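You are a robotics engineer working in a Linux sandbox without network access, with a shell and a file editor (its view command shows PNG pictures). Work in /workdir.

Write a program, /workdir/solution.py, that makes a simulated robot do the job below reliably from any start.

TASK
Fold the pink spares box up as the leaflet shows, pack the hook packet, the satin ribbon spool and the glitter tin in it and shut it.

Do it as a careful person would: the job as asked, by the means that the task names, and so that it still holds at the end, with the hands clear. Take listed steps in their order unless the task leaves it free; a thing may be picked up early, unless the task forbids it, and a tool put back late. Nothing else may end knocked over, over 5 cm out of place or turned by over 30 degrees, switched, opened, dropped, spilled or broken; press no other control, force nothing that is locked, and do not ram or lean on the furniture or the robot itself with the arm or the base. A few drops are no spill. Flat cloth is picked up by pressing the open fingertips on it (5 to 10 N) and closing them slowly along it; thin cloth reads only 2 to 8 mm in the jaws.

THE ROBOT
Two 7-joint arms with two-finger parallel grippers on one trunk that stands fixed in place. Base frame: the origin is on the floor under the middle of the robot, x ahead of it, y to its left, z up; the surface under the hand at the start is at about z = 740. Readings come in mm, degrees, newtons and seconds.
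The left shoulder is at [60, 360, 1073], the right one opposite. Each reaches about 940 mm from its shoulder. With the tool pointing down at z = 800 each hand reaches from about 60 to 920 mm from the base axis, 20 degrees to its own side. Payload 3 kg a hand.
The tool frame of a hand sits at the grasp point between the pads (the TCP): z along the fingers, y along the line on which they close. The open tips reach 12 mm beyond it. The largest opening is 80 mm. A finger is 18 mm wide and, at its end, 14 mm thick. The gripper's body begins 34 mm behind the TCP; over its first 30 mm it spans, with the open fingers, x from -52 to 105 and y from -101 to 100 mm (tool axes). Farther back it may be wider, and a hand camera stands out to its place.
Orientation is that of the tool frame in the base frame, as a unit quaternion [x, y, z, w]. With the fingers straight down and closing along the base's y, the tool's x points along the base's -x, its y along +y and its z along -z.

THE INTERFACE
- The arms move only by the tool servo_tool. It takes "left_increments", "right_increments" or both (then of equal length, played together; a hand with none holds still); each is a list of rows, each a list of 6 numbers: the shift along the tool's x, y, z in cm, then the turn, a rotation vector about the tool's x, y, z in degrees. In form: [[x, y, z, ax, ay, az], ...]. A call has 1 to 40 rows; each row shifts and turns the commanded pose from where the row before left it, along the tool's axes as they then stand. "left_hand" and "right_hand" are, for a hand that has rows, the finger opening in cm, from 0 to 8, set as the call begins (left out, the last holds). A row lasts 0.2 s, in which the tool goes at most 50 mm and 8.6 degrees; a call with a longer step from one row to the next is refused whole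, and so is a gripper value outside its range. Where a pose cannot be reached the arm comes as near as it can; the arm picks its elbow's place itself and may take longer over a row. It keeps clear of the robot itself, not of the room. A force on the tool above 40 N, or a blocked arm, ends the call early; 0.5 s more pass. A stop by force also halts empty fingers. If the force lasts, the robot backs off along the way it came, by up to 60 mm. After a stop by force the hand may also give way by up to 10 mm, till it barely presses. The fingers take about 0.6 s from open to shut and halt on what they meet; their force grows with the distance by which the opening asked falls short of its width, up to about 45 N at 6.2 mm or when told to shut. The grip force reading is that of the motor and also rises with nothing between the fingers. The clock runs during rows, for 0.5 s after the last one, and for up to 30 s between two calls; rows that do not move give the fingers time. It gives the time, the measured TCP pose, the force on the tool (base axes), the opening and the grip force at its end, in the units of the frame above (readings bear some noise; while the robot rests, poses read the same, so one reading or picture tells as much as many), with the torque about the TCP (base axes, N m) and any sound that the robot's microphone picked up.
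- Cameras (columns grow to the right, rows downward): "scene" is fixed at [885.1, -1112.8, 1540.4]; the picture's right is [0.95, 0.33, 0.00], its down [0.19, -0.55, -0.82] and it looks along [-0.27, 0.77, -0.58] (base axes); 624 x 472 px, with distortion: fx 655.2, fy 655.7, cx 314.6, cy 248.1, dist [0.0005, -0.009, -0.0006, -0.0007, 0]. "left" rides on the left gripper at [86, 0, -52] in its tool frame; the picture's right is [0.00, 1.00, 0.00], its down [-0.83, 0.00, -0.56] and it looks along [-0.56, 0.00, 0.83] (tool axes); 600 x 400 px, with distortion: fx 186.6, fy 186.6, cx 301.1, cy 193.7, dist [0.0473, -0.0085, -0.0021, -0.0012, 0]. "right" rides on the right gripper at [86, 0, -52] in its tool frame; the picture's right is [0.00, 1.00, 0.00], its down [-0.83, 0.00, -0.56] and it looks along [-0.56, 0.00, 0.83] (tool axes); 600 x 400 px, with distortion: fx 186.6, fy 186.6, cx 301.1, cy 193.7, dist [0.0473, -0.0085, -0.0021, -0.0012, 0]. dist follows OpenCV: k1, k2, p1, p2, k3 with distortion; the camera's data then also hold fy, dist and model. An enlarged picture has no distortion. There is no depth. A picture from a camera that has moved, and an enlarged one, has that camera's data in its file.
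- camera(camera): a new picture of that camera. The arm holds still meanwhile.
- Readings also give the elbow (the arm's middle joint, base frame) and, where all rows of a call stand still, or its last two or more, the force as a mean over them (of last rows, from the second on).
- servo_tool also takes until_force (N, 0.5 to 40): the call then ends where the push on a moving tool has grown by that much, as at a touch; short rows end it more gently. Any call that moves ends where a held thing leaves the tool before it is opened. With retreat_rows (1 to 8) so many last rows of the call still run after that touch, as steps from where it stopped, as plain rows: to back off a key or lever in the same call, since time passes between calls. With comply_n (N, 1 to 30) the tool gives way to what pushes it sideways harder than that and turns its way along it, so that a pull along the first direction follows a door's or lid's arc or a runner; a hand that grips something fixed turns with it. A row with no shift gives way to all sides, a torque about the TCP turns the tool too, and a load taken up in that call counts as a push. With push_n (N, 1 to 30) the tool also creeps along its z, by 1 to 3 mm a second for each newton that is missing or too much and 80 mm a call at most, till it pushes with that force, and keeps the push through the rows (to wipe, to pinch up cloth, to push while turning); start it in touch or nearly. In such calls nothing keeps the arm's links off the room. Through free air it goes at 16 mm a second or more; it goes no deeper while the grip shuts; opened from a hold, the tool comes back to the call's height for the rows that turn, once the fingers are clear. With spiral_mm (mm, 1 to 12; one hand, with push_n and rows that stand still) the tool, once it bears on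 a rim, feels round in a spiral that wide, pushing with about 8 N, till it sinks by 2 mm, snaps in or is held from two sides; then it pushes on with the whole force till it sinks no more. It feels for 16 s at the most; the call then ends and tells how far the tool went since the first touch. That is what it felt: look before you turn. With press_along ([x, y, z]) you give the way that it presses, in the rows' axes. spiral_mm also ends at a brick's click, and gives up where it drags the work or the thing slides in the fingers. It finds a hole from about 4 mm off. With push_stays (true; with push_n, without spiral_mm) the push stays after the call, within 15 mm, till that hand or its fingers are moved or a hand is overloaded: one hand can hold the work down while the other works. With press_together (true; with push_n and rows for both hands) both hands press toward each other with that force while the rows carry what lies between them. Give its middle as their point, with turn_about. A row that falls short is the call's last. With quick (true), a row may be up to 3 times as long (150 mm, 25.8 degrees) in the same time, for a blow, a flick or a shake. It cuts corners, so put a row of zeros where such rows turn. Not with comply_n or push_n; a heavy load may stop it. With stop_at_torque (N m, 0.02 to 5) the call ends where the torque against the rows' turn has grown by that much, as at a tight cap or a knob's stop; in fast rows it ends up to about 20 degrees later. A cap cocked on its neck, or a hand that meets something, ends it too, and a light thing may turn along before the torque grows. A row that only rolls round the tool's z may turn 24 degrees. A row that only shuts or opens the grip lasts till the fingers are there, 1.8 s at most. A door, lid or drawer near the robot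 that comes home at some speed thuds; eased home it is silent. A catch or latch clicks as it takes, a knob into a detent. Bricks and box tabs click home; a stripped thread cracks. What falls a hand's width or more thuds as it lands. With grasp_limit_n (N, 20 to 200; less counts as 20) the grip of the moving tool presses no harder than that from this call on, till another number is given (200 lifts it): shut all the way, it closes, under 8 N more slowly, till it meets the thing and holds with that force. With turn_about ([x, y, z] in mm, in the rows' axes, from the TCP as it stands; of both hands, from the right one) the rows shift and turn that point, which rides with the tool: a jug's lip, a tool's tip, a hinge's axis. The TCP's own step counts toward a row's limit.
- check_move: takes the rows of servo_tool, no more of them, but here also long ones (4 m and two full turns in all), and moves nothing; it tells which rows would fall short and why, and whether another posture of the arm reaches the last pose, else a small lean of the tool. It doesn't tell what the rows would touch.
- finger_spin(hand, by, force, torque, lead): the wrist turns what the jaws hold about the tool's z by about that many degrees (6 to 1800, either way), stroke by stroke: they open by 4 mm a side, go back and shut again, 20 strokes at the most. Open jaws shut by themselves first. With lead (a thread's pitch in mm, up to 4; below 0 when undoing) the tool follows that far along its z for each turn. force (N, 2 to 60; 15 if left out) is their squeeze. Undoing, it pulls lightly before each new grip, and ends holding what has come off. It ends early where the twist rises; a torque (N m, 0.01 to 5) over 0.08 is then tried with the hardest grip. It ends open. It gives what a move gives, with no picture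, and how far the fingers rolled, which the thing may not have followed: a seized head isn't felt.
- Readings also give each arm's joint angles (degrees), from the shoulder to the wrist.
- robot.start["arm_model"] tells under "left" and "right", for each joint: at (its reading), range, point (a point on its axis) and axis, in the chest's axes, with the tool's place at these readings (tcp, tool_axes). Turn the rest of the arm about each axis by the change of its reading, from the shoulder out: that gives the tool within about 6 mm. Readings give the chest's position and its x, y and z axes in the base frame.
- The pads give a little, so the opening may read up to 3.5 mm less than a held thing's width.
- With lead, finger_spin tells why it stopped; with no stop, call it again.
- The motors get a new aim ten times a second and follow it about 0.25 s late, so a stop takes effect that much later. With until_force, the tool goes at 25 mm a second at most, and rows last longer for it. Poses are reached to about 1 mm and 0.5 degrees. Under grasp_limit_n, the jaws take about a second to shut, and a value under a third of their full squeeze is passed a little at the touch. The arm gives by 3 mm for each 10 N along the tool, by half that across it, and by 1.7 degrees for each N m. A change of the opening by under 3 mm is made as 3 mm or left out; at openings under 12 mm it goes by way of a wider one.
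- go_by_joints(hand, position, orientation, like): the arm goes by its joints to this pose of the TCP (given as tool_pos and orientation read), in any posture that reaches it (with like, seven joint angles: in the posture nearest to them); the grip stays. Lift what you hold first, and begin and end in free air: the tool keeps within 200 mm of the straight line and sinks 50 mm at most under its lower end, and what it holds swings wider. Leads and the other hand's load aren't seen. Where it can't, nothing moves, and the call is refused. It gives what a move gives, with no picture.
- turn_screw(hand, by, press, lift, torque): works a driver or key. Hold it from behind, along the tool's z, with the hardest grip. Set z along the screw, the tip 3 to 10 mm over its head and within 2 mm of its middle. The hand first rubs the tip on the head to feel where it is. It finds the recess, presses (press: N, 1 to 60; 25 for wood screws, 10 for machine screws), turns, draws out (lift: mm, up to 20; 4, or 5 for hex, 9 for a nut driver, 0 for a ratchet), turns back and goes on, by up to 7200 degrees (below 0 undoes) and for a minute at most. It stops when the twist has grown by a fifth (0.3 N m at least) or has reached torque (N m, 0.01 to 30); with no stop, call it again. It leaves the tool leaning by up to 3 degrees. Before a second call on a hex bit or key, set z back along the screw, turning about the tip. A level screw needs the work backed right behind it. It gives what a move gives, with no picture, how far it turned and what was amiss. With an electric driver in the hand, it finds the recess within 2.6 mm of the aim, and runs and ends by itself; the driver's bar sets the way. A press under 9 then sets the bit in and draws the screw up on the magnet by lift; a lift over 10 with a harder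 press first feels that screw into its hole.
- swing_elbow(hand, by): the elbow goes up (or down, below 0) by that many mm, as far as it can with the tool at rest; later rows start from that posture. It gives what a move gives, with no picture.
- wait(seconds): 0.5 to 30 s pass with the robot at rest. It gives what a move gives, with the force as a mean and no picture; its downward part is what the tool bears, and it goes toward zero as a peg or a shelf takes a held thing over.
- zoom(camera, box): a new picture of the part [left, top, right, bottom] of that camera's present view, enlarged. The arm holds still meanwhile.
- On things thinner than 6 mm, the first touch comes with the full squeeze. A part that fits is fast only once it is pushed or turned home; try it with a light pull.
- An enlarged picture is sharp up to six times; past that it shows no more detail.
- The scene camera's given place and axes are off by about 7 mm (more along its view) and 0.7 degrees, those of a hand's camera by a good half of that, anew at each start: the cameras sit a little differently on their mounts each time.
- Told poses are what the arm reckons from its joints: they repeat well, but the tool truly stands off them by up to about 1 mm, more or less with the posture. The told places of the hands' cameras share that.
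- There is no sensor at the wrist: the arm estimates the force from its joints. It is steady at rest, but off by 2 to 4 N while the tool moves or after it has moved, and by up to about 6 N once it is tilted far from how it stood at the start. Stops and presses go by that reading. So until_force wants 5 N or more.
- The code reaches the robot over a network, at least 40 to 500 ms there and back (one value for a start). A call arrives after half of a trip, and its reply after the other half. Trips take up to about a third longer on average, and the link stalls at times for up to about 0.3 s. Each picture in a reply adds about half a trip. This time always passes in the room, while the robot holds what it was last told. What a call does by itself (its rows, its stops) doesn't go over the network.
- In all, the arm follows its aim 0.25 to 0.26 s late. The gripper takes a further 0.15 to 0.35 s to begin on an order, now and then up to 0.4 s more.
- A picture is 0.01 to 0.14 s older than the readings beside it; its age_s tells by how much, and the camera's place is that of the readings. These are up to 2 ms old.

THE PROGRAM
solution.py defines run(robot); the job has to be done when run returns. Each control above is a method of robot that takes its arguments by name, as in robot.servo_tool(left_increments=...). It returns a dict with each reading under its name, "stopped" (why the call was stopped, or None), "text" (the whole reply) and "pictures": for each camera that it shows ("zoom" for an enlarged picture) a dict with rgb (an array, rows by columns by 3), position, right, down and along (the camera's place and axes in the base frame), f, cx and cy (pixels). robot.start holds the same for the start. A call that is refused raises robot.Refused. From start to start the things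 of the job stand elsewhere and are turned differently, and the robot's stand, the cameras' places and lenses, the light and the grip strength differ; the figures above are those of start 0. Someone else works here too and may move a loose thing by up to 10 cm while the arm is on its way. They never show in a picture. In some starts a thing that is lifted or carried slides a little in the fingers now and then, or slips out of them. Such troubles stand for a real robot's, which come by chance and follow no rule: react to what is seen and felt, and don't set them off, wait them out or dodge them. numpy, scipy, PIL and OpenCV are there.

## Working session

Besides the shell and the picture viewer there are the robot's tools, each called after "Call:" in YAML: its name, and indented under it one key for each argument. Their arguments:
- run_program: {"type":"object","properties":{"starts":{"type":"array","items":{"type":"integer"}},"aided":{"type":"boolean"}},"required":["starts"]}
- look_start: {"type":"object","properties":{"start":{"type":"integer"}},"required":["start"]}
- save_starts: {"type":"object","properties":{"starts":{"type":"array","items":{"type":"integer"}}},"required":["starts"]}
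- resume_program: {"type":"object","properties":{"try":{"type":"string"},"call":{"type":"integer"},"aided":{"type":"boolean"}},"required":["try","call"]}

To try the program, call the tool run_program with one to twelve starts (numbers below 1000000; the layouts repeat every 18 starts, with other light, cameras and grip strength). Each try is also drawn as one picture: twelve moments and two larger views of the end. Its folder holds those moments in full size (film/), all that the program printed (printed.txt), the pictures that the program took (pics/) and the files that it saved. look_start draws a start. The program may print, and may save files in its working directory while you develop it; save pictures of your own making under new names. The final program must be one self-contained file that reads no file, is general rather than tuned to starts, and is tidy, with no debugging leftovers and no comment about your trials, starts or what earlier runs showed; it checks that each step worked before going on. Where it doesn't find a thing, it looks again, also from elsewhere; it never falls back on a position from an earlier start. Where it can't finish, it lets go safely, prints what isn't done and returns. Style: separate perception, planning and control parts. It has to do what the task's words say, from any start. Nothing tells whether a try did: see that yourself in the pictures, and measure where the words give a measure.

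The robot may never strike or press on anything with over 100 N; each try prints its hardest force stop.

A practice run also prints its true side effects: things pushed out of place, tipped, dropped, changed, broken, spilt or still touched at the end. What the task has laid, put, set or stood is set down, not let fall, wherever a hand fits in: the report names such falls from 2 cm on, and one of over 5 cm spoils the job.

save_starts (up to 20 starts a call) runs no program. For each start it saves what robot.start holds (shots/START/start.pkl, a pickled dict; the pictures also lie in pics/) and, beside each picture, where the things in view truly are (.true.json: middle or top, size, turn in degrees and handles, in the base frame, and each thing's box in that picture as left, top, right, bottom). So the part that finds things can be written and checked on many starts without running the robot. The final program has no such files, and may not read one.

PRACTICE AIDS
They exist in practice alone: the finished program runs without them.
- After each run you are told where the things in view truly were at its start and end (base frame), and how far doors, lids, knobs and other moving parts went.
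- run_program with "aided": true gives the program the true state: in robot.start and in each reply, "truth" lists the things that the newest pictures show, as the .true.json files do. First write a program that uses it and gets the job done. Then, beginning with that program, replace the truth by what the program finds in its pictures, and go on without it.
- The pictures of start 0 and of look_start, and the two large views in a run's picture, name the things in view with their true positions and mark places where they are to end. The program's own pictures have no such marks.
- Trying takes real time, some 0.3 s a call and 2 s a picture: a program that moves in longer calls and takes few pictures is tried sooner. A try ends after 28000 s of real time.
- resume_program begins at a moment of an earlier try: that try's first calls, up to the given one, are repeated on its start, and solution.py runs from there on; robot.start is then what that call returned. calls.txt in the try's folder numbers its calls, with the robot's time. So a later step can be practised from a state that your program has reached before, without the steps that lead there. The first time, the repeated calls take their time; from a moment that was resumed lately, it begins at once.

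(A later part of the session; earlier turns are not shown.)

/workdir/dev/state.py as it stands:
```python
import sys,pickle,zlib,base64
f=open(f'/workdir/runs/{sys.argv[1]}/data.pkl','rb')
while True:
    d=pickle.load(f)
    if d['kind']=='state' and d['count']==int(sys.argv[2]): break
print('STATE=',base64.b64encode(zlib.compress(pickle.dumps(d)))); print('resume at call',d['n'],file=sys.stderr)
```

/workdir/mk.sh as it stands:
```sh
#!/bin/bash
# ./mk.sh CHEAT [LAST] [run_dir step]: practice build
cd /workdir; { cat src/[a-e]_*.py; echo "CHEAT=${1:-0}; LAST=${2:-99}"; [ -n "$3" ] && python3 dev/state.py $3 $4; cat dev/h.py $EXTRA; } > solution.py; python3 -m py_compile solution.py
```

```bash
cd /workdir && cat src/b_see.py src/b_world.py; ./mk.sh 1
```

```text
# ======================================================================== perception: pictures

def ramp(value, low, high):
    return np.clip((value - low) / (high - low), 0, 1)


def sample(image, pixels):
    """Values of an image at a table of pixel positions; zero outside it."""
    pixels = pixels.astype(np.float32)
    return cv2.remap(image.astype(np.float32), pixels[..., 0], pixels[..., 1], cv2.INTER_LINEAR)


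class View:
    """A picture freed of distortion, with the camera that took it and the parts that the robot does not hide."""

    def __init__(self, picture, mount, robot_balls):
        self.mount = mount          # how the camera is off its told place: shift and turn in its own axes
        self.told = vec(*picture['position']), np.column_stack([unit(picture[k]) for k in ('right', 'down', 'along')])
        self.K = np.array([[picture['f'], 0, picture['cx']], [0, picture.get('fy', picture['f']), picture['cy']], [0, 0, 1]])
        self.size = picture['rgb'].shape[1::-1]
        maps = cv2.initUndistortRectifyMap(self.K, np.array(picture.get('dist', np.zeros(5))), None, self.K, self.size, cv2.CV_32FC1)
        self.rgb = cv2.remap(picture['rgb'].astype(np.float32), *maps, cv2.INTER_CUBIC, borderMode=cv2.BORDER_REPLICATE)
        inside = (maps[0] > 1) & (maps[0] < self.size[0] - 2) & (maps[1] > 1) & (maps[1] < self.size[1] - 2)
        self.clear = inside & ~self.hidden_by(*robot_balls)
        self.warm, self.blue, self.light = self.tints()
        self.pink = ramp(self.warm, 0.11, 0.2) * ramp(self.blue + 0.75 * self.warm, 0, 0.04) * ramp(self.warm - 2 * self.blue, -0.12, -0.04)

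    def tints(self):
        """Red against green, blue against both, and brightness: logarithms that are zero for the grey of the table."""
        r, g, b = cv2.split(np.log(cv2.GaussianBlur(self.rgb, (0, 0), 0.7).clip(0) + 10))
        tints = np.array([r - g, b - (r + g) / 2, (r + g + b) / 3])
        rays = self.rays(np.mgrid[:self.size[0], :self.size[1]].T.astype(float))
        grey = self.clear & (np.hypot(tints[0], tints[1] + 0.05) < 0.15) & (tints[2] > 4.2) & (rays[..., 2] < -0.55 * np.linalg.norm(rays, axis=-1))
        return tints - (np.median(tints[:, grey], 1) if grey.sum() > 500 else vec(0, -0.05, 5))[:, None, None]

    def camera(self, mount=None):
        mount = self.mount if mount is None else mount
        position, axes = self.told
        return position + axes @ mount[:3], axes @ cv2.Rodrigues(np.radians(mount[3:]))[0]

    def project(self, points, mount=None):
        position, axes = self.camera(mount)
        local = (points - position) @ axes @ self.K.T
        return local[..., :2] / np.maximum(local[..., 2:], 1e-3)

    def rays(self, pixels):
        return np.concatenate([pixels, np.ones_like(pixels[..., :1])], -1) @ np.linalg.inv(self.K).T @ self.camera()[1].T

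    def on_level(self, pixels, z):
        position, rays = self.camera()[0], self.rays(pixels)
        return position + rays * ((z - position[2]) / rays[..., 2])[..., None]

    def level_to_pixels(self, z):
        """The homography from (x, y) at a height to the picture."""
        position, axes = self.camera()
        return self.K @ axes.T @ np.column_stack([X, Y, z * Z - position])

    def hidden_by(self, centres, radii):
        rays = self.rays(np.mgrid[1.5:self.size[0]:4, 1.5:self.size[1]:4].T)
        rays /= np.linalg.norm(rays, axis=-1, keepdims=True)
        toward = centres - self.camera()[0]
        distance = np.linalg.norm(toward, axis=1)
        apart = distance > radii + 14
        cosine = np.sqrt(1 - (radii[apart] / distance[apart]) ** 2)
        hidden = (rays @ (toward[apart] / distance[apart, None]).T > cosine).any(-1)
        return cv2.resize(cv2.dilate(hidden.astype(np.uint8), np.ones((3, 3))), self.size, interpolation=cv2.INTER_NEAREST) > 0

    def fill(self, image, corners, value):
        """Paints a flat convex polygon, cut off just ahead of the camera."""
        position, axes = self.camera()
        depth = (corners - position) @ axes[:, 2] - 8
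        kept = []
        for a, b, da, db in zip(corners, np.roll(corners, -1, 0), depth, np.roll(depth, -1)):
            kept += [a] * int(da > 0) + ([a + (b - a) * da / (da - db)] if da * db < 0 else [])
        if len(kept) > 2:
            cv2.fillConvexPoly(image, np.round(self.project(np.array(kept)) * 16).astype(np.int32), value, shift=4)


class Plan:
    """A top view of a square piece of a level."""

    def __init__(self, middle, half, cell):
        self.corner, self.cell, self.count = middle[:2] - half, cell, int(2 * half / cell) + 1

    def warp(self, view, image, z):
        to_level = np.array([[self.cell, 0, self.corner[0]], [0, self.cell, self.corner[1]], [0, 0, 1]])
        homography = view.level_to_pixels(z) @ to_level
        ahead = np.mgrid[:self.count, :self.count].T @ homography[2, :2] + homography[2, 2] > 1
        top = cv2.warpPerspective(image.astype(np.float32), homography, (self.count,) * 2, flags=cv2.INTER_LINEAR | cv2.WARP_INVERSE_MAP)
        return (top.T * ahead.T).T

    def place(self, column, row):
        return self.corner + self.cell * vec(column, row)


# ======================================================================== perception: the box

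Edges = namedtuple('Edges', 'names points pixels normals')      # points as on the flat blank, and where they are seen


def world_frames(box):
    return {name: (box.R @ R, box.to_world(t)) for name, (R, t) in panel_frames(box.angles).items()}


def facing(view, frame):
    """The offset from a panel's middle plane to the face that the camera sees."""
    R, t = frame
    return CARD / 2 * Z * np.sign((view.camera()[0] - t) @ R[:, 2] - CARD / 2)


def draw(view, box):
    """The box as the camera would see it: each panel's number, and 0 beside it."""
    labels = np.zeros(view.size[::-1], np.uint8)
    frames = world_frames(box)
    corners = {name: (PANELS[name].outline + facing(view, frames[name])) @ R.T + t for name, (R, t) in frames.items()}
    for name in sorted(corners, key=lambda name: corners[name][:, 2].mean()):
        view.fill(labels, corners[name], list(PANELS).index(name) + 1)
    return labels


def find_edges(view, box, reach):
    """Pairs points of the box's outline with the nearest border of pink in the picture."""
    labels, frames = draw(view, box), world_frames(box)
    names, points, placed, beyond = [], [], [], []
    for name, (R, t) in frames.items():
        flat = EDGE_SAMPLES[name][0] + facing(view, frames[name])
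        names += [name] * len(flat)
        points.append(flat)
        placed.append(flat @ R.T + t)
        beyond.append(np.stack([EDGE_SAMPLES[name][1] @ R.T, np.cross(EDGE_SAMPLES[name][1], Z) @ R.T], 1))
    names, points, placed, beyond = np.array(names), np.concatenate(points), np.concatenate(placed), np.concatenate(beyond)
    pixels = view.project(placed)
    outward, along = (view.project(placed + 0.5 * beyond[:, i]) - pixels for i in (0, 1))
    normals = along[:, ::-1] * (1, -1) / (np.linalg.norm(along, axis=1, keepdims=True) + 1e-9)
    normals *= np.sign((normals * outward).sum(1))[:, None]

    def across(image, offsets):
        return sample(image, pixels[:, None] + offsets[:, None] * normals[:, None])

    on_outline = (across(labels > 0, vec(-2.5, -4)).min(1) > 0.9) & (across(labels > 0, vec(2.5, 4, 6)).max(1) < 0.1)
    offsets = np.arange(-reach - 4, reach + 4.1, 0.5)
    red, pink, clear = (across(image, offsets) for image in (view.warm, view.pink, view.clear))
    fall = red[:, 6:-10] - red[:, 10:-6]
    border = (pink[:, 2:-14] > 0.6) & (pink[:, :-16] > 0.6) & (pink[:, 14:-2] < 0.45) & (pink[:, 16:] < 0.45) & (clear[:, :-16] * clear[:, 16:] > 0.99)
    best = np.argmax(fall * border / (1 + (offsets[8:-8] / reach) ** 2), 1)
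    rows = np.arange(len(best))
    window = np.clip(best[:, None] + np.arange(-4, 5), 0, fall.shape[1] - 1)
    weight = np.maximum(fall[rows[:, None], window] - 0.4 * fall[rows, best, None], 1e-6)
    shift = (weight * offsets[8:-8][window]).sum(1) / weight.sum(1)
    found = on_outline & border[rows, best]
    return Edges(names[found], points[found], (pixels + shift[:, None] * normals)[found], normals[found])


def fit_box(views, box, loose=(), calibrate=False, reaches=(10, 5, 3)):
    """Fits the box's place, its loose creases and, if asked, the cameras' mounts to pictures."""
    mounts = list({id(view.mount): view.mount for view in views}.values()) if calibrate else []
    guess = np.concatenate([box.origin, [box.yaw], [box.angles.get(name, 0) for name in loose], *[0 * m for m in mounts]])
    spread = np.concatenate([[25, 25, 0.02, 8], [6] * len(loose), *[[5, 5, 6, 0.6, 0.6, 0.6]] * len(mounts)])
    values = np.concatenate([guess[:4 + len(loose)], *mounts])

    def unpack(values):
        fitted = Box(*values[:2], values[3], {**box.angles, **dict(zip(loose, values[4:]))}, values[2])
        return fitted, {id(mount): m for mount, m in zip(mounts, values[4 + len(loose):].reshape(-1, 6))}

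    def misses(values, matches):
        fitted, offsets = unpack(values)
        frames, errors = world_frames(fitted), []
        for view, edges in zip(views, matches):
            placed = np.empty_like(edges.points)
            for name in set(edges.names):
                placed[edges.names == name] = edges.points[edges.names == name] @ frames[name][0].T + frames[name][1]
            errors.append(((view.project(placed, offsets.get(id(view.mount))) - edges.pixels) * edges.normals).sum(1))
        return np.concatenate(errors)

    for reach in reaches:
        matches = [find_edges(view, unpack(values)[0], reach) for view in views]
        for _ in range(3):
            error = misses(values, matches)
            slopes = np.array([misses(values + 0.05 * step, matches) - error for step in np.eye(len(values))]) / 0.05
            weight = 0.2 / (1 + (error / (0.22 * reach)) ** 2)
            stiffness = (slopes * weight) @ slopes.T + np.diag(spread ** -2)
            values = values - np.linalg.solve(stiffness, (slopes * weight) @ error + (values - guess) / spread ** 2)
        for mount in mounts:
            mount[:] = unpack(values)[1][id(mount)]
    return unpack(values)[0], np.sqrt(np.diag(np.linalg.inv(stiffness)))[:4 + len(loose)], misses(values, matches)


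def search_box(views, box, reach, turns):
    """The place of the box that explains the pink in the pictures best, from a search over the table."""
    cell, half = 4.0, 330
    plan, z = Plan(box.origin, reach + half, cell), box.origin[2] + CARD
    scores = np.zeros((len(turns), plan.count, plan.count))
    for view in views:
        eye = view.camera()[0]
        evidence = plan.warp(view, (2 * view.pink - 1) * view.clear, z)
        for i, turn in enumerate(turns):
            shape = np.zeros((2 * int(half / cell) + 1,) * 2, np.uint8)
            for name, (R, t) in world_frames(Box(*box.origin[:2], box.yaw + turn, box.angles, box.origin[2])).items():
                corners = PANELS[name].outline @ R.T + t
                cast = eye + (corners - eye) * ((eye[2] - z) / np.maximum(eye[2] - corners[:, 2:], 30))
                cv2.fillConvexPoly(shape, np.round((cast - box.origin)[:, :2] / cell + int(half / cell)).astype(np.int32), 1)
            scores[i] += cv2.filter2D(evidence, -1, 2.0 * shape - cv2.dilate(shape, np.ones((9, 9))), borderType=cv2.BORDER_CONSTANT)
    edge = int(half / cell)
    scores = scores[:, edge:-edge, edge:-edge]
    i, row, column = np.unravel_index(scores.argmax(), scores.shape)
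    return Box(*plan.place(column + edge, row + edge), box.yaw + turns[i], box.angles, box.origin[2])


def mismatch(view, box):
    """The share of the box's picture that is not pink, or of its surroundings that is."""
    shape = (draw(view, box) > 0).astype(np.uint8)
    near = (cv2.dilate(shape, np.ones((21, 21))) > 0) & view.clear
    return np.abs(shape - view.pink)[near].sum() / max(near.sum(), 1) if near.sum() > 2000 else 1.0


def misfit(views, box):
    return np.mean([mismatch(view, box) for view in views])


def follow_box(views, box, creases):
    """The box as the pictures show it, starting from how it is expected to be."""
    box = fit_box(views, box, reaches=(8, 4))[0]
    for name in creases[:1]:
        box = min((box.changed({name: angle}) for angle in [box.angles[name], *range(0, 120, 4)]), key=lambda box: misfit(views, box))
    if misfit(views, box) > 0.09:
        moved = fit_box(views, search_box(views, box, 130, np.arange(-40, 41, 5.0)))[0]
        box = min(box, moved, key=lambda box: misfit(views, box))
    return fit_box(views, box, creases, reaches=(4, 3))[0]


# ======================================================================== perception: the room

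def stereo_points(views):
    """Points of the room on which the first picture and the others of the same camera agree."""
    first, (position, axes) = views[0], views[0].camera()
    detail = [np.log(cv2.GaussianBlur(view.rgb, (0, 0), 0.8).clip(0) + 25) for view in views]
    nearness = np.linspace(1 / 1600, 1 / 150, 130)
    costs = np.empty((len(nearness),) + first.clear.shape, np.float32)
    for i, near in enumerate(nearness):
        total, count = 0, 0
        for view, image in zip(views[1:], detail[1:]):
            there, turned = view.camera()
            homography = view.K @ turned.T @ (axes + near * np.outer(position - there, Z)) @ np.linalg.inv(first.K)
            both = cv2.warpPerspective(np.dstack([image, view.clear.astype(np.float32)]), homography, first.size,
                                       flags=cv2.INTER_LINEAR | cv2.WARP_INVERSE_MAP)
            difference = cv2.transform(both[..., :3] - detail[0], np.full((1, 3), 1 / 3))
            mean = cv2.blur(difference, (5, 5))
            seen = cv2.erode(both[..., 3], np.ones((5, 5))) > 0.99
            total, count = total + seen * (cv2.blur(difference ** 2, (5, 5)) - 0.9 * mean ** 2), count + seen
        costs[i] = np.where(count >= 2, total / np.maximum(count, 1), 1)
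    best = costs.argmin(0).clip(1, len(nearness) - 2)
    before, least, after = (np.take_along_axis(costs, best[None] + k, 0)[0] for k in (-1, 0, 1))
    rival = np.where(np.abs(np.arange(len(nearness))[:, None, None] - best) > 4, costs, 1).min(0)
    sure = (rival > 3 * least + 4e-4) & (np.maximum(before, after) < 1) & (costs[0] < 1) & (cv2.erode(first.clear.astype(np.uint8), np.ones((5, 5))) > 0)
    step = best + 0.5 * (before - after) / np.maximum(before + after - 2 * least, 1e-9)
    rows, columns = np.nonzero(sure)
    depth = 1 / np.interp(step[sure], np.arange(len(nearness)), nearness)
    return position + first.rays(np.column_stack([columns, rows]).astype(float)) * depth[:, None]


def confirmed(clouds):
    """The points of each cloud that lie close to several points of the others."""
    kept = []
    for i, cloud in enumerate(clouds):
        others = cKDTree(np.concatenate(clouds[:i] + clouds[i + 1:]))
        kept.append(cloud[others.query(cloud, k=[4], distance_upper_bound=7)[0][:, 0] < 7])
    return np.concatenate(kept)


def find_leaflet(points):
    """The leaflet on its stand and the wall at its back, from the largest sloping plane among the points."""
    points = points[(points[:, 2] > TABLE_Z + 12) & (points[:, 2] < TABLE_Z + 300) & (np.abs(points[:, :2] - (700, 0)) < 700).all(1)]
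    high = points[points[:, 2] > TABLE_Z + 100]
    if len(high) < 200:
        return []
    trios = high[np.random.default_rng(0).integers(len(high), size=(400, 3))]
    normals = np.cross(trios[:, 1] - trios[:, 0], trios[:, 2] - trios[:, 0])
    normals /= np.linalg.norm(normals, axis=1, keepdims=True) + 1e-9
    support = (np.abs(points[::8] @ normals.T - (trios[:, 0] * normals).sum(1)) < 6).sum(0) * (np.abs(np.abs(normals[:, 2]) - 0.45) < 0.25)
    middle, normal = trios[support.argmax(), 0], normals[support.argmax()]
    for _ in range(3):
        sheet = points[np.abs((points - middle) @ normal) < 8]
        sheet = sheet[np.linalg.norm(sheet - np.median(sheet, 0), axis=1) < 400]
        middle, normal = sheet.mean(0), np.linalg.eigh(np.cov(sheet.T))[1][:, 0]
    normal = normal * np.sign(normal[2])
    along = unit(np.cross(Z, normal))
    up = np.cross(normal, along)
    low, high = np.percentile((sheet - middle) @ along, (0.3, 99.7))
    width = max(high - low, 2 * LEAFLET[0] - (high - low))
    foot = middle + along * (low + high) / 2 + up * (TABLE_Z - middle[2]) / up[2]
    level = np.column_stack([along, np.cross(Z, along), Z])
    return [Block(foot + up * LEAFLET[1] / 2, np.column_stack([along, up, normal]), (width, LEAFLET[1], 6)),
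            Block(foot + up * LEAFLET[1] + level @ vec(0, 204, 0), level, (3000, 400, 2000))]


def furnish(points, box, things):
    """The room as the points show it."""
    height, fixtures = points[:, 2] - TABLE_Z, find_leaflet(points)
    apart = distance_to_card(box.from_world(points) * (1, 1, 0), box.angles) > 12
    near = apart & (np.abs(points[:, :2] - (700, 0)) < 600).all(1)
    standing = near & (height > 9) & (height < 150)
    for known in fixtures + list(things.values()):
        standing &= known.distance(points) > 16
    room = Room(fixtures + [Clutter(points[standing])],
                np.concatenate([points[near & (np.abs(height) < 6)], box.to_world(PANELS['base'].outline * 1.2)]))
    room.things = things
    return room


# ======================================================================== perception: the things

def colour_of(view, name):
    """How well each pixel matches the colour of a thing; the tin is only a little bluer than the table."""
    if name == TIN:
        grey = ramp(np.abs(view.warm + 0.015), 0.085, 0.055) * ramp(view.blue, 0.17, 0.13) * ramp(view.light, -0.85, -0.65)
        return np.clip(view.blue / 0.06, -0.5, 1.2) * grey
    if name == SPOOL:
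        match = ramp(view.blue, 0.13, 0.24) * ramp(view.warm, 0, 0.06)
    else:
        match = ramp(view.warm, -0.12, -0.26) * ramp(view.blue, 0, 0.06)
    return np.maximum(match, ndimage.binary_fill_holes(match > 0.5) & (match <= 0.5))


def find_thing(views, name, middle, half, cell, free):
    """The likeliest place of a thing on the level of a point and around it, and how good the match is (0 to 1)."""
    plan, z = Plan(middle, half + 48, cell), middle[2]
    spots = np.concatenate([plan.corner + cell * np.mgrid[:plan.count, :plan.count].T, np.full((plan.count, plan.count, 1), z)], -1)
    total, weights = 0, 1e-3
    for view in views:
        levels = [z + THING_HEIGHT] + [z] * (name != TIN)
        colour, clear = (np.min([plan.warp(view, image, level) for level in levels], 0) for image in (colour_of(view, name), view.clear))
        weight = clear * (300 / np.linalg.norm(spots - view.camera()[0], axis=-1)) ** 3
        total, weights = total + weight * colour, weights + weight
    evidence = (total / weights).astype(np.float32)
    yaws = np.arange(0, 180, 3.0) if name == PACKET else [0.0]
    around = cell * (np.mgrid[:2 * int(48 / cell) + 1, :2 * int(48 / cell) + 1].T - int(48 / cell))
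    scores = []
    for yaw in yaws:
        beyond = Thing(name, np.zeros(3), yaw).beyond_outline(around)
        inside = ramp(beyond, cell / 2, -cell / 2)
        ring = ramp(beyond, 12, 8) - inside
        scores.append(cv2.filter2D(evidence, -1, inside / inside.sum() - ring / ring.sum(), borderType=cv2.BORDER_CONSTANT))
    scores = np.array(scores) * (free(spots) & (np.abs(spots - middle).max(-1) <= half))
    i, row, column = np.unravel_index(scores.argmax(), scores.shape)
    return Thing(name, spots[row, column], yaws[i]), scores.max()
```

Call:
run_program:
  starts: [10,12,14,16]
  aided: true

```text
start 10: the program ran to its end; ended at 630 s after 344 calls; force stops 10, the hardest at 53 N; side effects: none; picture: runs/062_start10/film.png
truly, at the start (base frame, mm): pink spares box middle [592.0, -163.0, 741.0], turned 76.0 degrees; hook packet middle [810.0, -267.0, 749.0], turned 3.0 degrees; pink spares box inside top [591.0, -163.0, 743.0], turned 76.0 degrees; satin ribbon spool middle [715.0, -19.0, 749.0], turned 47.0 degrees; glitter tin middle [766.0, -81.0, 749.0], turned -78.0 degrees; box leaflet middle [865.0, 31.0, 873.0], turned -45.0 degrees; pink spares box left back ear middle [476.0, -249.0, 741.0], turned to 0.0 degrees (shut 90.0, open 0.0); pink spares box left side middle [565.0, -272.0, 741.0], turned to -0.0 degrees (shut 90.0, open 0.0); pink spares box left lid wing middle [391.0, -216.0, 741.0], turned to 0.0 degrees (shut 90.0, open 0.0); pink spares box right side middle [620.0, -54.0, 741.0], turned to -0.0 degrees (shut 90.0, open 0.0); pink spares box right back ear middle [531.0, -32.0, 741.0], turned to 0.0 degrees (shut 90.0, open 0.0); pink spares box back wall middle [503.0, -140.0, 741.0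], turned to -0.0 degrees (shut 90.0, open 0.0); pink spares box right front ear middle [710.0, -77.0, 741.0], turned to -0.0 degrees (shut 90.0, open 0.0); pink spares box left front ear middle [654.0, -295.0, 741.0], turned to -0.0 degrees (shut 90.0, open 0.0); pink spares box lid middle [419.0, -119.0, 741.0], turned to -0.0 degrees (shut 90.0, open 0.0); pink spares box front wall middle [682.0, -186.0, 741.0], turned to -0.0 degrees (shut 90.0, open 0.0)
truly, at the end (base frame, mm): pink spares box middle [562.0, -158.0, 741.0], turned 72.0 degrees; hook packet middle [810.0, -267.0, 749.0], turned 3.0 degrees; pink spares box inside top [561.0, -158.0, 743.0], turned 72.0 degrees; satin ribbon spool middle [715.0, -19.0, 749.0], turned 47.0 degrees; glitter tin middle [766.0, -81.0, 749.0], turned -78.0 degrees; pink spares box left back ear middle [447.0, -227.0, 766.0], turned to -27.9 degrees (shut 90.0, open 0.0); pink spares box left side middle [535.0, -242.0, 767.0], turned to 86.7 degrees (shut 90.0, open 0.0); pink spares box left front ear middle [607.0, -235.0, 769.0], turned to 83.9 degrees (shut 90.0, open 0.0); pink spares box left lid wing middle [358.0, -197.0, 742.0], turned to 0.2 degrees (shut 90.0, open 0.0)
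truly, parts that move: pink spares box left back ear turns from 90 (shut) to 0 (open) degrees: 0 at the start, -56.5 to 0.1 on the way, -27.9 at the end; pink spares box left side turns from 90 (shut) to 0 (open) degrees: -0 at the start, -0 to 156.2 on the way, 86.7 at the end; pink spares box left lid wing turns from 90 (shut) to 0 (open) degrees: 0 at the start, 0 to 0.2 on the way, 0.2 at the end; pink spares box right side turns from 90 (shut) to 0 (open) degrees: -0 at the start, -0 to 156.1 on the way, 86 at the end; pink spares box right back ear turns from 90 (shut) to 0 (open) degrees: 0 at the start, -56.8 to 0 on the way, -28.4 at the end; pink spares box back wall turns from 90 (shut) to 0 (open) degrees: -0 at the start, -1.2 to 1 on the way, 0 at the end; pink spares box right front ear turns from 90 (shut) to 0 (open) degrees: -0 at the start, -55.5 to 147.5 on the way, 84.9 at the end; pink spares box left front ear turns from 90 (shut) to 0 (open) degrees: -0 at the start, -57.6 to 146.1 on the way, 83.9 at the end
unfinished could not roll the inner wall in

start 12: the program ran to its end; ended at 1507 s after 691 calls; force stops 8, the hardest at 46 N; side effects: none; picture: runs/062_start12/film.png
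truly, at the start (base frame, mm): pink spares box middle [577.0, -263.0, 741.0], turned 79.0 degrees; hook packet middle [820.0, -224.0, 749.0], turned 51.0 degrees; pink spares box inside top [575.0, -263.0, 743.0], turned 79.0 degrees; satin ribbon spool middle [582.0, -18.0, 749.0], turned -137.0 degrees; glitter tin middle [704.0, -90.0, 749.0], turned -34.0 degrees; pink spares box left lid wing middle [378.0, -326.0, 741.0], turned to 0.0 degrees (shut 90.0, open 0.0); pink spares box left back ear middle [464.0, -354.0, 741.0], turned to 0.0 degrees (shut 90.0, open 0.0); pink spares box right back ear middle [509.0, -135.0, 741.0], turned to 0.0 degrees (shut 90.0, open 0.0); pink spares box lid middle [401.0, -227.0, 741.0], turned to -0.0 degrees (shut 90.0, open 0.0); pink spares box right lid wing middle [418.0, -128.0, 741.0], turned to 0.0 degrees (shut 90.0, open 0.0); pink spares box left side middle [554.0, -373.0, 741.0], turned to -0.0 degrees (shut 90.0, open 0.0); pink spares box back wall middle [486.0, -245.0, 741.0], turned to -0.0 degrees (shut 90.0, open 0.0); pink spares box lid flap middle [320.0, -211.0, 741.0], turned to 0.0 degrees (shut 90.0, open 0.0); pink spares box right side middle [599.0, -153.0, 741.0], turned to -0.0 degrees (shut 90.0, open 0.0); box leaflet middle [805.0, 17.0, 873.0], turned -46.0 degrees; pink spares box left front ear middle [645.0, -391.0, 741.0], turned to -0.0 degrees (shut 90.0, open 0.0)
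truly, at the end (base frame, mm): pink spares box middle [651.0, -209.0, 741.0], turned 123.0 degrees; hook packet middle [620.0, -199.0, 752.0], turned 33.0 degrees; pink spares box inside top [650.0, -210.0, 743.0], turned 123.0 degrees; satin ribbon spool middle [684.0, -216.0, 752.0], turned -134.0 degrees; glitter tin middle [704.0, -90.0, 749.0], turned -34.0 degrees; pink spares box lid flap middle [479.0, -322.0, 865.0], turned to 58.4 degrees (shut 90.0, open 0.0); pink spares box right lid wing middle [478.0, -219.0, 824.0], turned to 74.3 degrees (shut 90.0, open 0.0); pink spares box lid middle [519.0, -296.0, 808.0], turned to 0.1 degrees (shut 90.0, open 0.0); pink spares box left lid wing middle [572.0, -360.0, 825.0], turned to 88.5 degrees (shut 90.0, open 0.0); pink spares box right back ear middle [564.0, -197.0, 767.0], turned to 84.4 degrees (shut 90.0, open 0.0); pink spares box back wall middle [578.0, -257.0, 757.0], turned to 35.9 degrees (shut 90.0, open 0.0); pink spares box left back ear middle [628.0, -294.0, 767.0], turned to 84.4 degrees (shut 90.0, open 0.0); pink spares box right side middle [603.0, -137.0, 767.0], turned to 89.0 degrees (shut 90.0, open 0.0); pink spares box left side middle [699.0, -282.0, 767.0], turned to 89.0 degrees (shut 90.0, open 0.0); pink spares box wall top middle [704.0, -174.0, 793.0], turned to 83.3 degrees (shut 90.0, open 0.0); pink spares box inner wall middle [701.0, -176.0, 768.0], turned to 95.9 degrees (shut 90.0, open 0.0)
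truly, parts that move: pink spares box left lid wing turns from 90 (shut) to 0 (open) degrees: 0 at the start, 0 to 151.4 on the way, 88.5 at the end; pink spares box left back ear turns from 90 (shut) to 0 (open) degrees: 0 at the start, -58.2 to 144 on the way, 84.4 at the end; pink spares box right back ear turns from 90 (shut) to 0 (open) degrees: 0 at the start, -56.7 to 142.9 on the way, 84.4 at the end; pink spares box lid turns from 90 (shut) to 0 (open) degrees: -0 at the start, -0.1 to 9.2 on the way, 0.1 at the end; pink spares box right lid wing turns from 90 (shut) to 0 (open) degrees: 0 at the start, 0 to 154.2 on the way, 74.3 at the end; pink spares box left side turns from 90 (shut) to 0 (open) degrees: -0 at the start, -0 to 156.1 on the way, 89 at the end; pink spares box back wall turns from 90 (shut) to 0 (open) degrees: -0 at the start, -3.1 to 55.5 on the way, 35.9 at the end; pink spares box lid flap turns from 90 (shut) to 0 (open) degrees: 0 at the start, -0.1 to 102.4 on the way, 58.4 at the end
unfinished the glitter tin cannot be reached, or has no room in the box

start 14: the program ran to its end; ended at 727 s after 353 calls; force stops 2, the hardest at 40 N; side effects: none; picture: runs/062_start14/film.png
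truly, at the start (base frame, mm): pink spares box middle [461.0, -176.0, 741.0], turned -146.0 degrees; hook packet middle [780.0, -233.0, 749.0], turned 151.0 degrees; pink spares box inside top [462.0, -177.0, 743.0], turned -146.0 degrees; satin ribbon spool middle [636.0, -33.0, 749.0], turned 144.0 degrees; glitter tin middle [749.0, -149.0, 749.0], turned -91.0 degrees; pink spares box left front ear middle [502.0, -37.0, 741.0], turned to -0.0 degrees (shut 90.0, open 0.0); box leaflet middle [816.0, 8.0, 873.0], turned -47.0 degrees; pink spares box right lid wing middle [480.0, -384.0, 741.0], turned to 0.0 degrees (shut 90.0, open 0.0); pink spares box right back ear middle [420.0, -315.0, 741.0], turned to 0.0 degrees (shut 90.0, open 0.0); pink spares box lid middle [562.0, -324.0, 741.0], turned to -0.0 degrees (shut 90.0, open 0.0); pink spares box back wall middle [513.0, -252.0, 741.0], turned to -0.0 degrees (shut 90.0, open 0.0); pink spares box lid flap middle [608.0, -393.0, 741.0], turned to 0.0 degrees (shut 90.0, open 0.0); pink spares box left side middle [554.0, -113.0, 741.0], turned to -0.0 degrees (shut 90.0, open 0.0); pink spares box inner wall middle [377.0, -52.0, 741.0], turned to -0.0 degrees (shut 90.0, open 0.0); pink spares box wall top middle [393.0, -76.0, 741.0], turned to -0.0 degrees (shut 90.0, open 0.0); pink spares box right side middle [368.0, -239.0, 741.0], turned to -0.0 degrees (shut 90.0, open 0.0)
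truly, at the end (base frame, mm): pink spares box middle [469.0, -198.0, 742.0], turned -148.0 degrees; hook packet middle [780.0, -233.0, 749.0], turned 151.0 degrees; pink spares box inside top [470.0, -199.0, 743.0], turned -148.0 degrees; satin ribbon spool middle [636.0, -33.0, 749.0], turned 144.0 degrees; glitter tin middle [749.0, -149.0, 749.0], turned -91.0 degrees; pink spares box right back ear middle [430.0, -327.0, 766.0], turned to -28.0 degrees (shut 90.0, open 0.0); pink spares box right side middle [394.0, -245.0, 767.0], turned to 84.7 degrees (shut 90.0, open 0.0); pink spares box right front ear middle [383.0, -174.0, 770.0], turned to 84.0 degrees (shut 90.0, open 0.0); pink spares box back wall middle [518.0, -276.0, 742.0], turned to 0.0 degrees (shut 90.0, open 0.0); pink spares box right lid wing middle [481.0, -406.0, 742.0], turned to 0.4 degrees (shut 90.0, open 0.0); pink spares box inner wall middle [404.0, -95.0, 788.0], turned to 4.6 degrees (shut 90.0, open 0.0); pink spares box lid middle [565.0, -349.0, 742.0], turned to -0.0 degrees (shut 90.0, open 0.0); pink spares box left side middle [543.0, -151.0, 767.0], turned to 87.1 degrees (shut 90.0, open 0.0); pink spares box left back ear middle [602.0, -218.0, 766.0], turned to -28.9 degrees (shut 90.0, open 0.0); pink spares box left front ear middle [483.0, -110.0, 768.0], turned to 83.2 degrees (shut 90.0, open 0.0); pink spares box front wall middle [421.0, -121.0, 749.0], turned to 17.9 degrees (shut 90.0, open 0.0)
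truly, parts that move: pink spares box left front ear turns from 90 (shut) to 0 (open) degrees: -0 at the start, -57.1 to 144.1 on the way, 83.2 at the end; pink spares box right lid wing turns from 90 (shut) to 0 (open) degrees: 0 at the start, 0 to 0.4 on the way, 0.4 at the end; pink spares box right back ear turns from 90 (shut) to 0 (open) degrees: 0 at the start, -56.2 to 0 on the way, -28 at the end; pink spares box lid turns from 90 (shut) to 0 (open) degrees: -0 at the start, -0.1 to 4.3 on the way, -0 at the end; pink spares box back wall turns from 90 (shut) to 0 (open) degrees: -0 at the start, -6 to 1.9 on the way, 0 at the end; pink spares box lid flap turns from 90 (shut) to 0 (open) degrees: 0 at the start, 0 to 0.3 on the way, 0.3 at the end; pink spares box left side turns from 90 (shut) to 0 (open) degrees: -0 at the start, -0 to 156.2 on the way, 87.1 at the end; pink spares box inner wall turns from 90 (shut) to 0 (open) degrees: -0 at the start, -0 to 15.3 on the way, 4.6 at the end
unfinished could not roll the inner wall in

start 16: the program ran to its end; ended at 1499 s after 682 calls; force stops 5, the hardest at 45 N; side effects: none; picture: runs/062_start16/film.png
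truly, at the start (base frame, mm): pink spares box middle [641.0, -159.0, 741.0], turned 38.0 degrees; hook packet middle [920.0, -186.0, 749.0], turned -121.0 degrees; pink spares box inside top [640.0, -158.0, 743.0], turned 38.0 degrees; satin ribbon spool middle [776.0, -9.0, 749.0], turned -44.0 degrees; glitter tin middle [826.0, -74.0, 749.0], turned 60.0 degrees; pink spares box lid flap middle [478.0, 46.0, 741.0], turned to -0.0 degrees (shut 90.0, open 0.0); pink spares box lid middle [529.0, -19.0, 741.0], turned to -0.0 degrees (shut 90.0, open 0.0); pink spares box right lid wing middle [607.0, 46.0, 741.0], turned to 0.0 degrees (shut 90.0, open 0.0); pink spares box left lid wing middle [448.0, -79.0, 741.0], turned to 0.0 degrees (shut 90.0, open 0.0); pink spares box left front ear middle [610.0, -302.0, 741.0], turned to -0.0 degrees (shut 90.0, open 0.0); pink spares box back wall middle [583.0, -87.0, 741.0], turned to -0.0 degrees (shut 90.0, open 0.0); pink spares box left side middle [553.0, -229.0, 741.0], turned to -0.0 degrees (shut 90.0, open 0.0); pink spares box right back ear middle [671.0, -18.0, 741.0], turned to 0.0 degrees (shut 90.0, open 0.0); pink spares box left back ear middle [496.0, -157.0, 741.0], turned to 0.0 degrees (shut 90.0, open 0.0); pink spares box front wall middle [698.0, -232.0, 741.0], turned to -0.0 degrees (shut 90.0, open 0.0); pink spares box wall top middle [716.0, -254.0, 741.0], turned to -0.0 degrees (shut 90.0, open 0.0)
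truly, at the end (base frame, mm): pink spares box middle [568.0, -31.0, 741.0], turned 122.0 degrees; hook packet middle [920.0, -186.0, 749.0], turned -121.0 degrees; pink spares box inside top [567.0, -32.0, 743.0], turned 122.0 degrees; satin ribbon spool middle [776.0, -9.0, 749.0], turned -44.0 degrees; glitter tin middle [826.0, -74.0, 749.0], turned 60.0 degrees; pink spares box lid flap middle [401.0, -136.0, 874.0], turned to 56.7 degrees (shut 90.0, open 0.0); pink spares box left lid wing middle [493.0, -182.0, 828.0], turned to 73.1 degrees (shut 90.0, open 0.0); pink spares box lid middle [438.0, -113.0, 812.0], turned to 5.5 degrees (shut 90.0, open 0.0); pink spares box right lid wing middle [402.0, -38.0, 828.0], turned to 89.4 degrees (shut 90.0, open 0.0); pink spares box left back ear middle [544.0, -115.0, 767.0], turned to 85.3 degrees (shut 90.0, open 0.0); pink spares box back wall middle [494.0, -77.0, 757.0], turned to 35.9 degrees (shut 90.0, open 0.0); pink spares box left side middle [614.0, -104.0, 767.0], turned to 89.6 degrees (shut 90.0, open 0.0); pink spares box right side middle [522.0, 43.0, 767.0], turned to 89.6 degrees (shut 90.0, open 0.0); pink spares box right back ear middle [481.0, -16.0, 767.0], turned to 85.3 degrees (shut 90.0, open 0.0)
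truly, parts that move: pink spares box lid flap turns from 90 (shut) to 0 (open) degrees: -0 at the start, -1 to 99.8 on the way, 56.7 at the end; pink spares box lid turns from 90 (shut) to 0 (open) degrees: -0 at the start, -0.3 to 16 on the way, 5.5 at the end; pink spares box right lid wing turns from 90 (shut) to 0 (open) degrees: 0 at the start, 0 to 152.9 on the way, 89.4 at the end; pink spares box left lid wing turns from 90 (shut) to 0 (open) degrees: 0 at the start, 0 to 155.2 on the way, 73.1 at the end; pink spares box left front ear turns from 90 (shut) to 0 (open) degrees: -0 at the start, -56.4 to 146.8 on the way, 89.6 at the end; pink spares box back wall turns from 90 (shut) to 0 (open) degrees: -0 at the start, -4.7 to 50.1 on the way, 35.9 at the end; pink spares box left side turns from 90 (shut) to 0 (open) degrees: -0 at the start, -0.1 to 156.1 on the way, 89.6 at the end; pink spares box right back ear turns from 90 (shut) to 0 (open) degrees: 0 at the start, -55.9 to 141.1 on the way, 85.3 at the end
unfinished the hook packet cannot be reached, or has no room in the box
```

```bash
cd /workdir; for s in 10 12 14 16; do cp runs/062_start$s/world.pkl dev/worlds/$s.pkl 2>/dev/null; done; ls dev/worlds; cat runs/062_start12/log.txt | cut -c1-170
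```

```text
0.pkl
1.pkl
10.pkl
11.pkl
12.pkl
13.pkl
14.pkl
16.pkl
2.pkl
3.pkl
5.pkl
6.pkl
7.pkl
8.pkl
9.pkl
#14 11s room 8 off 3.2 [574 -265 78] h[-1 -1] s[0 -3] g[-5 -3] 3
#42 78s room 16 off 1.0 [577 -263 79] h[2 2] s[0 0] g[-2 0] 3
#42 78s PRISE UP THE SIDE+
#61 136s   ok l cost 1 hold [-52 -0] [7 -4 6]
#63 136s   see lr moved 3 off 1.6 fit 0.01 s+ 14/18
#63 136s PRISE UP THE SIDE-
#85 187s   ok r cost 1 hold [52 0] [-7 4 6]
#87 187s   see lr moved 2 off 3.3 fit 0.01 s- 20/21
#87 187s FOLD THE SIDE- OVER
#93 207s   ok r cost 0 hold [52 0] [-7 4 6]
#95 207s   see lr moved 3 off 2.7 fit 0.02 s- 97/88 fe- -30/-28 be- -29/-29
#95 207s FOLD THE SIDE+ OVER
#113 252s   ok l cost 0 hold [-52 0] [-10 0 0]
#115 252s   see lr moved 2 off 3.4 fit 0.03 s+ 101/88 fe+ -29/-29 be+ -29/-28
#115 252s TURN THE FRONT EAR+ IN
#139 312s   ok r cost 0 hold [25 154] [0 10 -3]
#141 312s   see lr moved 2 off 4.0 fit 0.01 fe+ 85/85
#141 312s TURN THE FRONT EAR- IN
#152 346s   ok r cost 0 hold [25 154] [0 10 -3]
#154 346s   see lr moved 3 off 1.7 fit 0.03 fe- 80/86
#154 346s PRISE UP THE INNER WALL
#161 362s   see l moved 7 off 2.6 fit 0.03
#167 373s   see r moved 7 off 2.7 fit 0.03
#176 393s   ok r cost 0 hold [45 104] [10 -0 -2]
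#178 393s   see lr moved 2 off 4.0 fit 0.07 top 16/10 inner -1/1
#180 399s ! l stopped in row 2 (left hand): F at 40 N 
#181 401s PRISE UP THE INNER WALL
#191 422s   see r moved 7 off 5.0 fit 0.03
#200 442s   ok r cost 1 hold [-52 104] [10 -0 0]
#202 442s   see lr moved 3 off 3.5 fit 0.02 top 6/14 inner 7/1
#206 454s PRISE UP THE INNER WALL
#208 457s   see l moved 8 off 1.6 fit 0.02
#214 469s   see r moved 6 off 4.3 fit 0.02
#223 490s   ok r cost 4 hold [7 104] [10 -0 2]
#225 490s   see lr moved 3 off 3.0 fit 0.02 top 5/18 inner 6/1
#225 490s FOLD THE INNER WALL OVER
#229 498s   see r moved 3 off 3.7 fit 0.02
#233 514s   ok r cost 0 hold [7 104] [10 -0 2]
#235 514s   see lr moved 4 off 1.5 fit 0.02 top 119/34 inner 22/1 front 1/11
#239 526s FOLD THE INNER WALL OVER
#247 542s   see r moved 7 off 4.7 fit 0.03
#251 558s   ok r cost 0 hold [59 104] [10 -0 2]
#253 558s   see lr moved 6 off 1.4 fit 0.04 top 47/65 inner 19/1
#253 558s LIFT THE FRONT WALL
#272 602s   ok r cost 1 hold [45 104] [-10 0 2]
#274 602s   see lr moved 2 off 1.1 fit 0.02 front 17/18
#274 602s ROLL THE INNER WALL IN
#286 625s ! r stopped in row 2 (right hand): F at 44 N 
#289 629s ! r stopped in row 3 (right hand): F at 43 N 
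#293 635s   FAILED r cost 4 hold [45 104] [-10 0 2]
#295 635s   see lr moved 5 off 3.2 fit 0.03 front 39/42 top 67/66 inner 3/1
#299 644s ROLL THE INNER WALL IN
#318 679s ! r stopped in row 2 (right hand): F at 40 N 
#323 686s ! r stopped in row 2 (right hand): F at 46 N 
#341 722s ! r stopped in row 4 (left hand): F at 40 N 
#344 726s   ok r cost 4 hold [45 104] [10 -0 -2]
#346 726s   see lr moved 8 off 4.7 fit 0.05 front 16/34 top 91/7 inner 91/79
#350 735s ROLL THE INNER WALL IN
#356 744s   see l moved 7 off 1.8 fit 0.01
#379 787s ! r heard:click, click
#381 790s   ok r cost 7 hold [-45 104] [10 -0 2]
#383 790s   see lr moved 4 off 5.3 fit 0.01 front 92/90 top 90/80 inner 90/99
#383 790s TURN THE BACK EAR+ IN
#395 818s   see l moved 3 off 3.7 fit 0.02
#402 844s   ok l cost 1 hold [-25 -60] [-0 -9 -5]
#404 844s   see lr moved 3 off 1.8 fit 0.04 be+ 2/83
#404 844s TURN THE BACK EAR- IN
#424 897s   ok r cost 1 hold [42 177] [7 7 -3]
#426 897s   see lr moved 4 off 1.2 fit 0.03 be- 76/84
#426 897s PRISE UP THE WING+
#448 946s   ok l cost 6 hold [-42 150] [0 10 0]
#450 946s   see lr moved 1 off 2.9 fit 0.03 w+ 23/22
#450 946s PRISE UP THE WING-
#476 1002s ! r right hand out of reach, appro:row 7 (row 7: the arm would meet the other arm; short by 24.0 mm and 0.0 degrees)
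#477 1003s ! r right hand out of reach, appro:row 1 (row 1: the arm would meet the other arm; short by 8.0 mm and 0.0 degrees)
#477 1003s   FAILED r cost 11 hold [42 191] [-4 7 6]
#479 1003s   see lr moved 1 off 1.3 fit 0.01 w- 23/23
#479 1003s MOVE [-0 -60] 40 136s
#480 1035s ! r right hand out of reach, appro:row 1 (row 1: the arm would meet the other arm; short by 21.0 mm and 1.0 degrees)
#481 1036s ! r right hand out of reach, appro:row 1 (row 1: the arm would meet the other arm; short by 22.0 mm and 1.0 degrees)
#481 1036s   NO WAY right [12 190] [-20 -15 36 170 31 34 -1] [-12 -30 0 146 0 64 -1] [47 46 6 99 35 54 42]
#493 1061s   ok r cost 0
#494 1061s PRISE UP THE FLAP
#504 1082s   see r moved 1 off 4.3 fit 0.01
#513 1102s   ok r cost 10 hold [32 146] [7 -7 -3]
#515 1102s   see lr moved 5 off 2.2 fit 0.02 flap 27/25
#515 1102s FOLD THE FLAP OVER
#533 1141s go_by_joints REFUSED it found no way there; nothing moved
#533 1141s   NO WAY left [35 22] [45 36 32 97 -21 55 114] [70 55 -0 63 -2 63 98] [5 30 -1 129 -15 54 -11]
#537 1152s MOVE [15 -26] 0 1s
#545 1166s   ok r cost 0
#546 1166s FOLD THE FLAP OVER
#552 1178s   NO WAY left [37 19] [7 -30 1 146 0 64 90] [81 63 -25 51 22 69 88] [25 31 -18 129 28 57 3]
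#554 1182s MOVE [15 -26] 0 1s
#561 1196s   ok r cost 0
#562 1196s FOLD THE FLAP OVER
#579 1240s   ok r cost 4 hold [35 143] [7 -7 0]
#581 1240s   see lr moved 3 off 2.3 fit 0.04 flap 56/59
#581 1240s FOLD THE WING- OVER
#598 1281s   ok r cost 0 hold [38 152] [8 -5 -3]
#600 1281s   see lr moved 1 off 3.1 fit 0.03 w- 95/89
#600 1281s FOLD THE WING+ OVER
#612 1306s ! l stopped in row 6 (left hand): F at 40 N 
#613 1307s ! r stopped in row 1 (left hand): F at 40 N 
#618 1324s   ok l cost 0 hold [-42 190] [-10 0 0]
#620 1324s   see lr moved 3 off 1.8 fit 0.03 w+ 117/90
#620 1324s LIFT THE BACK WALL
#642 1378s   ok r cost 0 hold [61 -62] [10 -0 -3]
#644 1378s   see lr moved 2 off 2.7 fit 0.03 back 24/nan
#644 1378s STAND THE BACK WALL UP
#648 1388s   see r moved 4 off 4.0 fit 0.03
#652 1406s   ok r cost 6 hold [61 -62] [10 -0 -3]
#654 1406s   see lr moved 22 off 11.0 fit 0.03 back 38/nan w+ 90/74
#656 1412s PICK hook packet
#658 1419s   spot hook True [822 -222] [820 -224 749]
#662 1428s   ok r cost 0
#662 1428s    ('right', Grip(across=1, lean=0)) cost 2 36.8
#667 1439s   see r moved 11 off 0.9 fit 0.10
#674 1447s   in box hook [25 19] [25 21 12]
#674 1447s PICK satin ribbon spool
#677 1453s   spot sati True [584 -16] [582 -18 749]
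#681 1461s   ok r cost 0
#681 1461s    ('right', Grip(across=0, lean=0)) cost 1 48.3
#688 1471s   in box sati [-24 -25] [-24 -22 12]
#688 1471s PICK glitter tin
#688 1471s MOVE none 48s
#688 1471s UNFINISHED the glitter tin cannot be reached, or has no room in the box
#691 1507s end real 2491
```

```bash
cd /workdir; for s in 10 14; do echo == $s; cat runs/062_start$s/log.txt | cut -c1-170 | sed -n '/INNER/,$p'; done
```

```text
== 10
#145 282s PRISE UP THE INNER WALL
#166 321s   ok r cost 0 hold [45 104] [10 -0 -2]
#168 321s   see lr moved 6 off 3.5 fit 0.06 top 7/8 inner 5/1
#170 327s PRISE UP THE INNER WALL
#172 333s   see l moved 6 off 2.2 fit 0.01
#187 360s   ok r cost 1 hold [45 104] [-10 0 2]
#189 360s   see lr moved 2 off 2.7 fit 0.02 top 8/12 inner 5/1
#193 368s PRISE UP THE INNER WALL
#204 388s   see r moved 4 off 3.6 fit 0.03
#213 406s   ok r cost 4 hold [0 104] [10 -0 0]
#215 406s   see lr moved 1 off 2.2 fit 0.02 top 16/16 inner 2/1
#215 406s FOLD THE INNER WALL OVER
#218 413s   see r moved 4 off 4.7 fit 0.02
#221 421s ! r stopped (left hand): F at 40 N 
#222 423s   ok r cost 0 hold [0 104] [10 -0 0]
#224 423s   see lr moved 21 off 3.5 fit 0.06 top 32/32 inner 20/1
#227 430s FOLD THE INNER WALL OVER
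#235 443s   see r moved 7 off 6.5 fit 0.06 front 1/12
#239 459s   ok r cost 0 hold [59 104] [10 -0 2]
#241 459s   see lr moved 6 off 2.0 fit 0.04 top 51/66 inner 17/2
#241 459s LIFT THE FRONT WALL
#251 478s   ok r cost 4 hold [59 104] [10 -0 2]
#253 478s   see lr moved 2 off 2.7 fit 0.04 front 22/23
#253 478s ROLL THE INNER WALL IN
#266 498s ! r stopped in row 4 (right hand): F at 46 N 
#269 503s ! r stopped in row 2 (right hand): F at 53 N 
#273 508s   FAILED r cost 4 hold [52 104] [10 -0 0]
#275 508s   see lr moved 9 off 2.0 fit 0.05 front 13/14 top 66/66 inner 5/1
#279 516s MOVE [-15 -26] 0 4s
#284 526s ! l stopped in row 4 (left hand): F at 40 N 
#285 528s ! l stopped in row 3 (left hand): F at 40 N 
#286 529s   FAILED l cost 0
#287 529s   see l moved 13 off 2.0 fit 0.03
#287 529s ROLL THE INNER WALL IN
#298 547s ! r stopped in row 4 (right hand): F at 40 N 
#301 551s ! r stopped in row 3 (right hand): F at 40 N 
#305 557s   FAILED r cost 6 hold [45 104] [-10 0 2]
#307 557s   see lr moved 5 off 4.9 fit 0.03 front 4/8 top 63/56 inner 1/1
#311 565s MOVE [15 -26] 0 2s
#319 580s ! r stopped in row 3 (right hand): F at 40 N 
#320 582s ! r stopped in row 5 (right hand): F at 40 N 
#321 584s   FAILED r cost 0
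#322 584s   see r moved 11 off 2.2 fit 0.02
#322 584s FOLD THE INNER WALL OVER
#335 616s   ok r cost 0 hold [59 104] [10 -0 2]
#337 616s   see lr moved 4 off 1.7 fit 0.04 top 52/67 inner 19/0
#337 616s UNFINISHED could not roll the inner wall in
#344 630s end real 950
== 14
#160 353s PRISE UP THE INNER WALL
#173 379s   thing moved hook [888 -330] [780 -233 749]
#182 398s   ok l cost 0 hold [52 104] [10 -0 0]
#184 398s   thing moved hook [781 -233] [780 -233 749]
#184 398s   see lr moved 4 off 1.1 fit 0.03 top 1/6 inner 6/1
#188 408s PRISE UP THE INNER WALL
#198 428s   see l moved 5 off 3.6 fit 0.03
#207 448s   ok l cost 0 hold [-52 104] [-10 0 0]
#209 448s   see lr moved 2 off 2.8 fit 0.05 top 9/10 inner 6/4
#213 457s PRISE UP THE INNER WALL
#223 477s   see l moved 4 off 4.1 fit 0.03
#232 497s   ok l cost 3 hold [0 104] [10 -0 0]
#234 497s   see lr moved 4 off 4.7 fit 0.02 top 5/12 inner 7/4
#238 506s PRISE UP THE INNER WALL
#256 541s   ok l cost 3 hold [-52 104] [10 -0 0]
#258 541s   see lr moved 1 off 2.4 fit 0.01 top 18/13 inner 1/4
#262 551s PRISE UP THE INNER WALL
#270 569s   see l moved 5 off 4.0 fit 0.02
#279 589s   ok l cost 3 hold [0 104] [-10 0 0]
#281 589s   see lr moved 3 off 3.3 fit 0.02 top 7/14 inner 7/4
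#281 589s FOLD THE INNER WALL OVER
#283 595s   see l moved 3 off 4.4 fit 0.02
#287 611s   ok l cost 0 hold [0 104] [-10 0 0]
#289 611s   see lr moved 11 off 1.7 fit 0.04 top 59/56 inner 20/5 front 1/9
#289 611s LIFT THE FRONT WALL
#295 623s   see r moved 6 off 2.0 fit 0.01
#309 651s   ok l cost 1 hold [59 104] [-10 0 -2]
#311 651s   see lr moved 1 off 1.5 fit 0.01 front 19/19
#311 651s ROLL THE INNER WALL IN
#315 658s ! l stopped in row 4 (left hand): F at 40 N 
#318 662s ! l stopped in row 3 (left hand): F at 40 N 
#322 669s   FAILED l cost 5 hold [59 104] [-10 0 -2]
#324 669s   see lr moved 16 off 1.8 fit 0.02 front 11/10 top 54/56 inner 5/5
#328 679s LIFT THE FRONT WALL
#344 712s   ok l cost 0 hold [52 104] [10 -0 0]
#346 712s   see lr moved 1 off 1.4 fit 0.04 front 17/18
#346 712s UNFINISHED could not roll the inner wall in
#353 726s end real 1081
```

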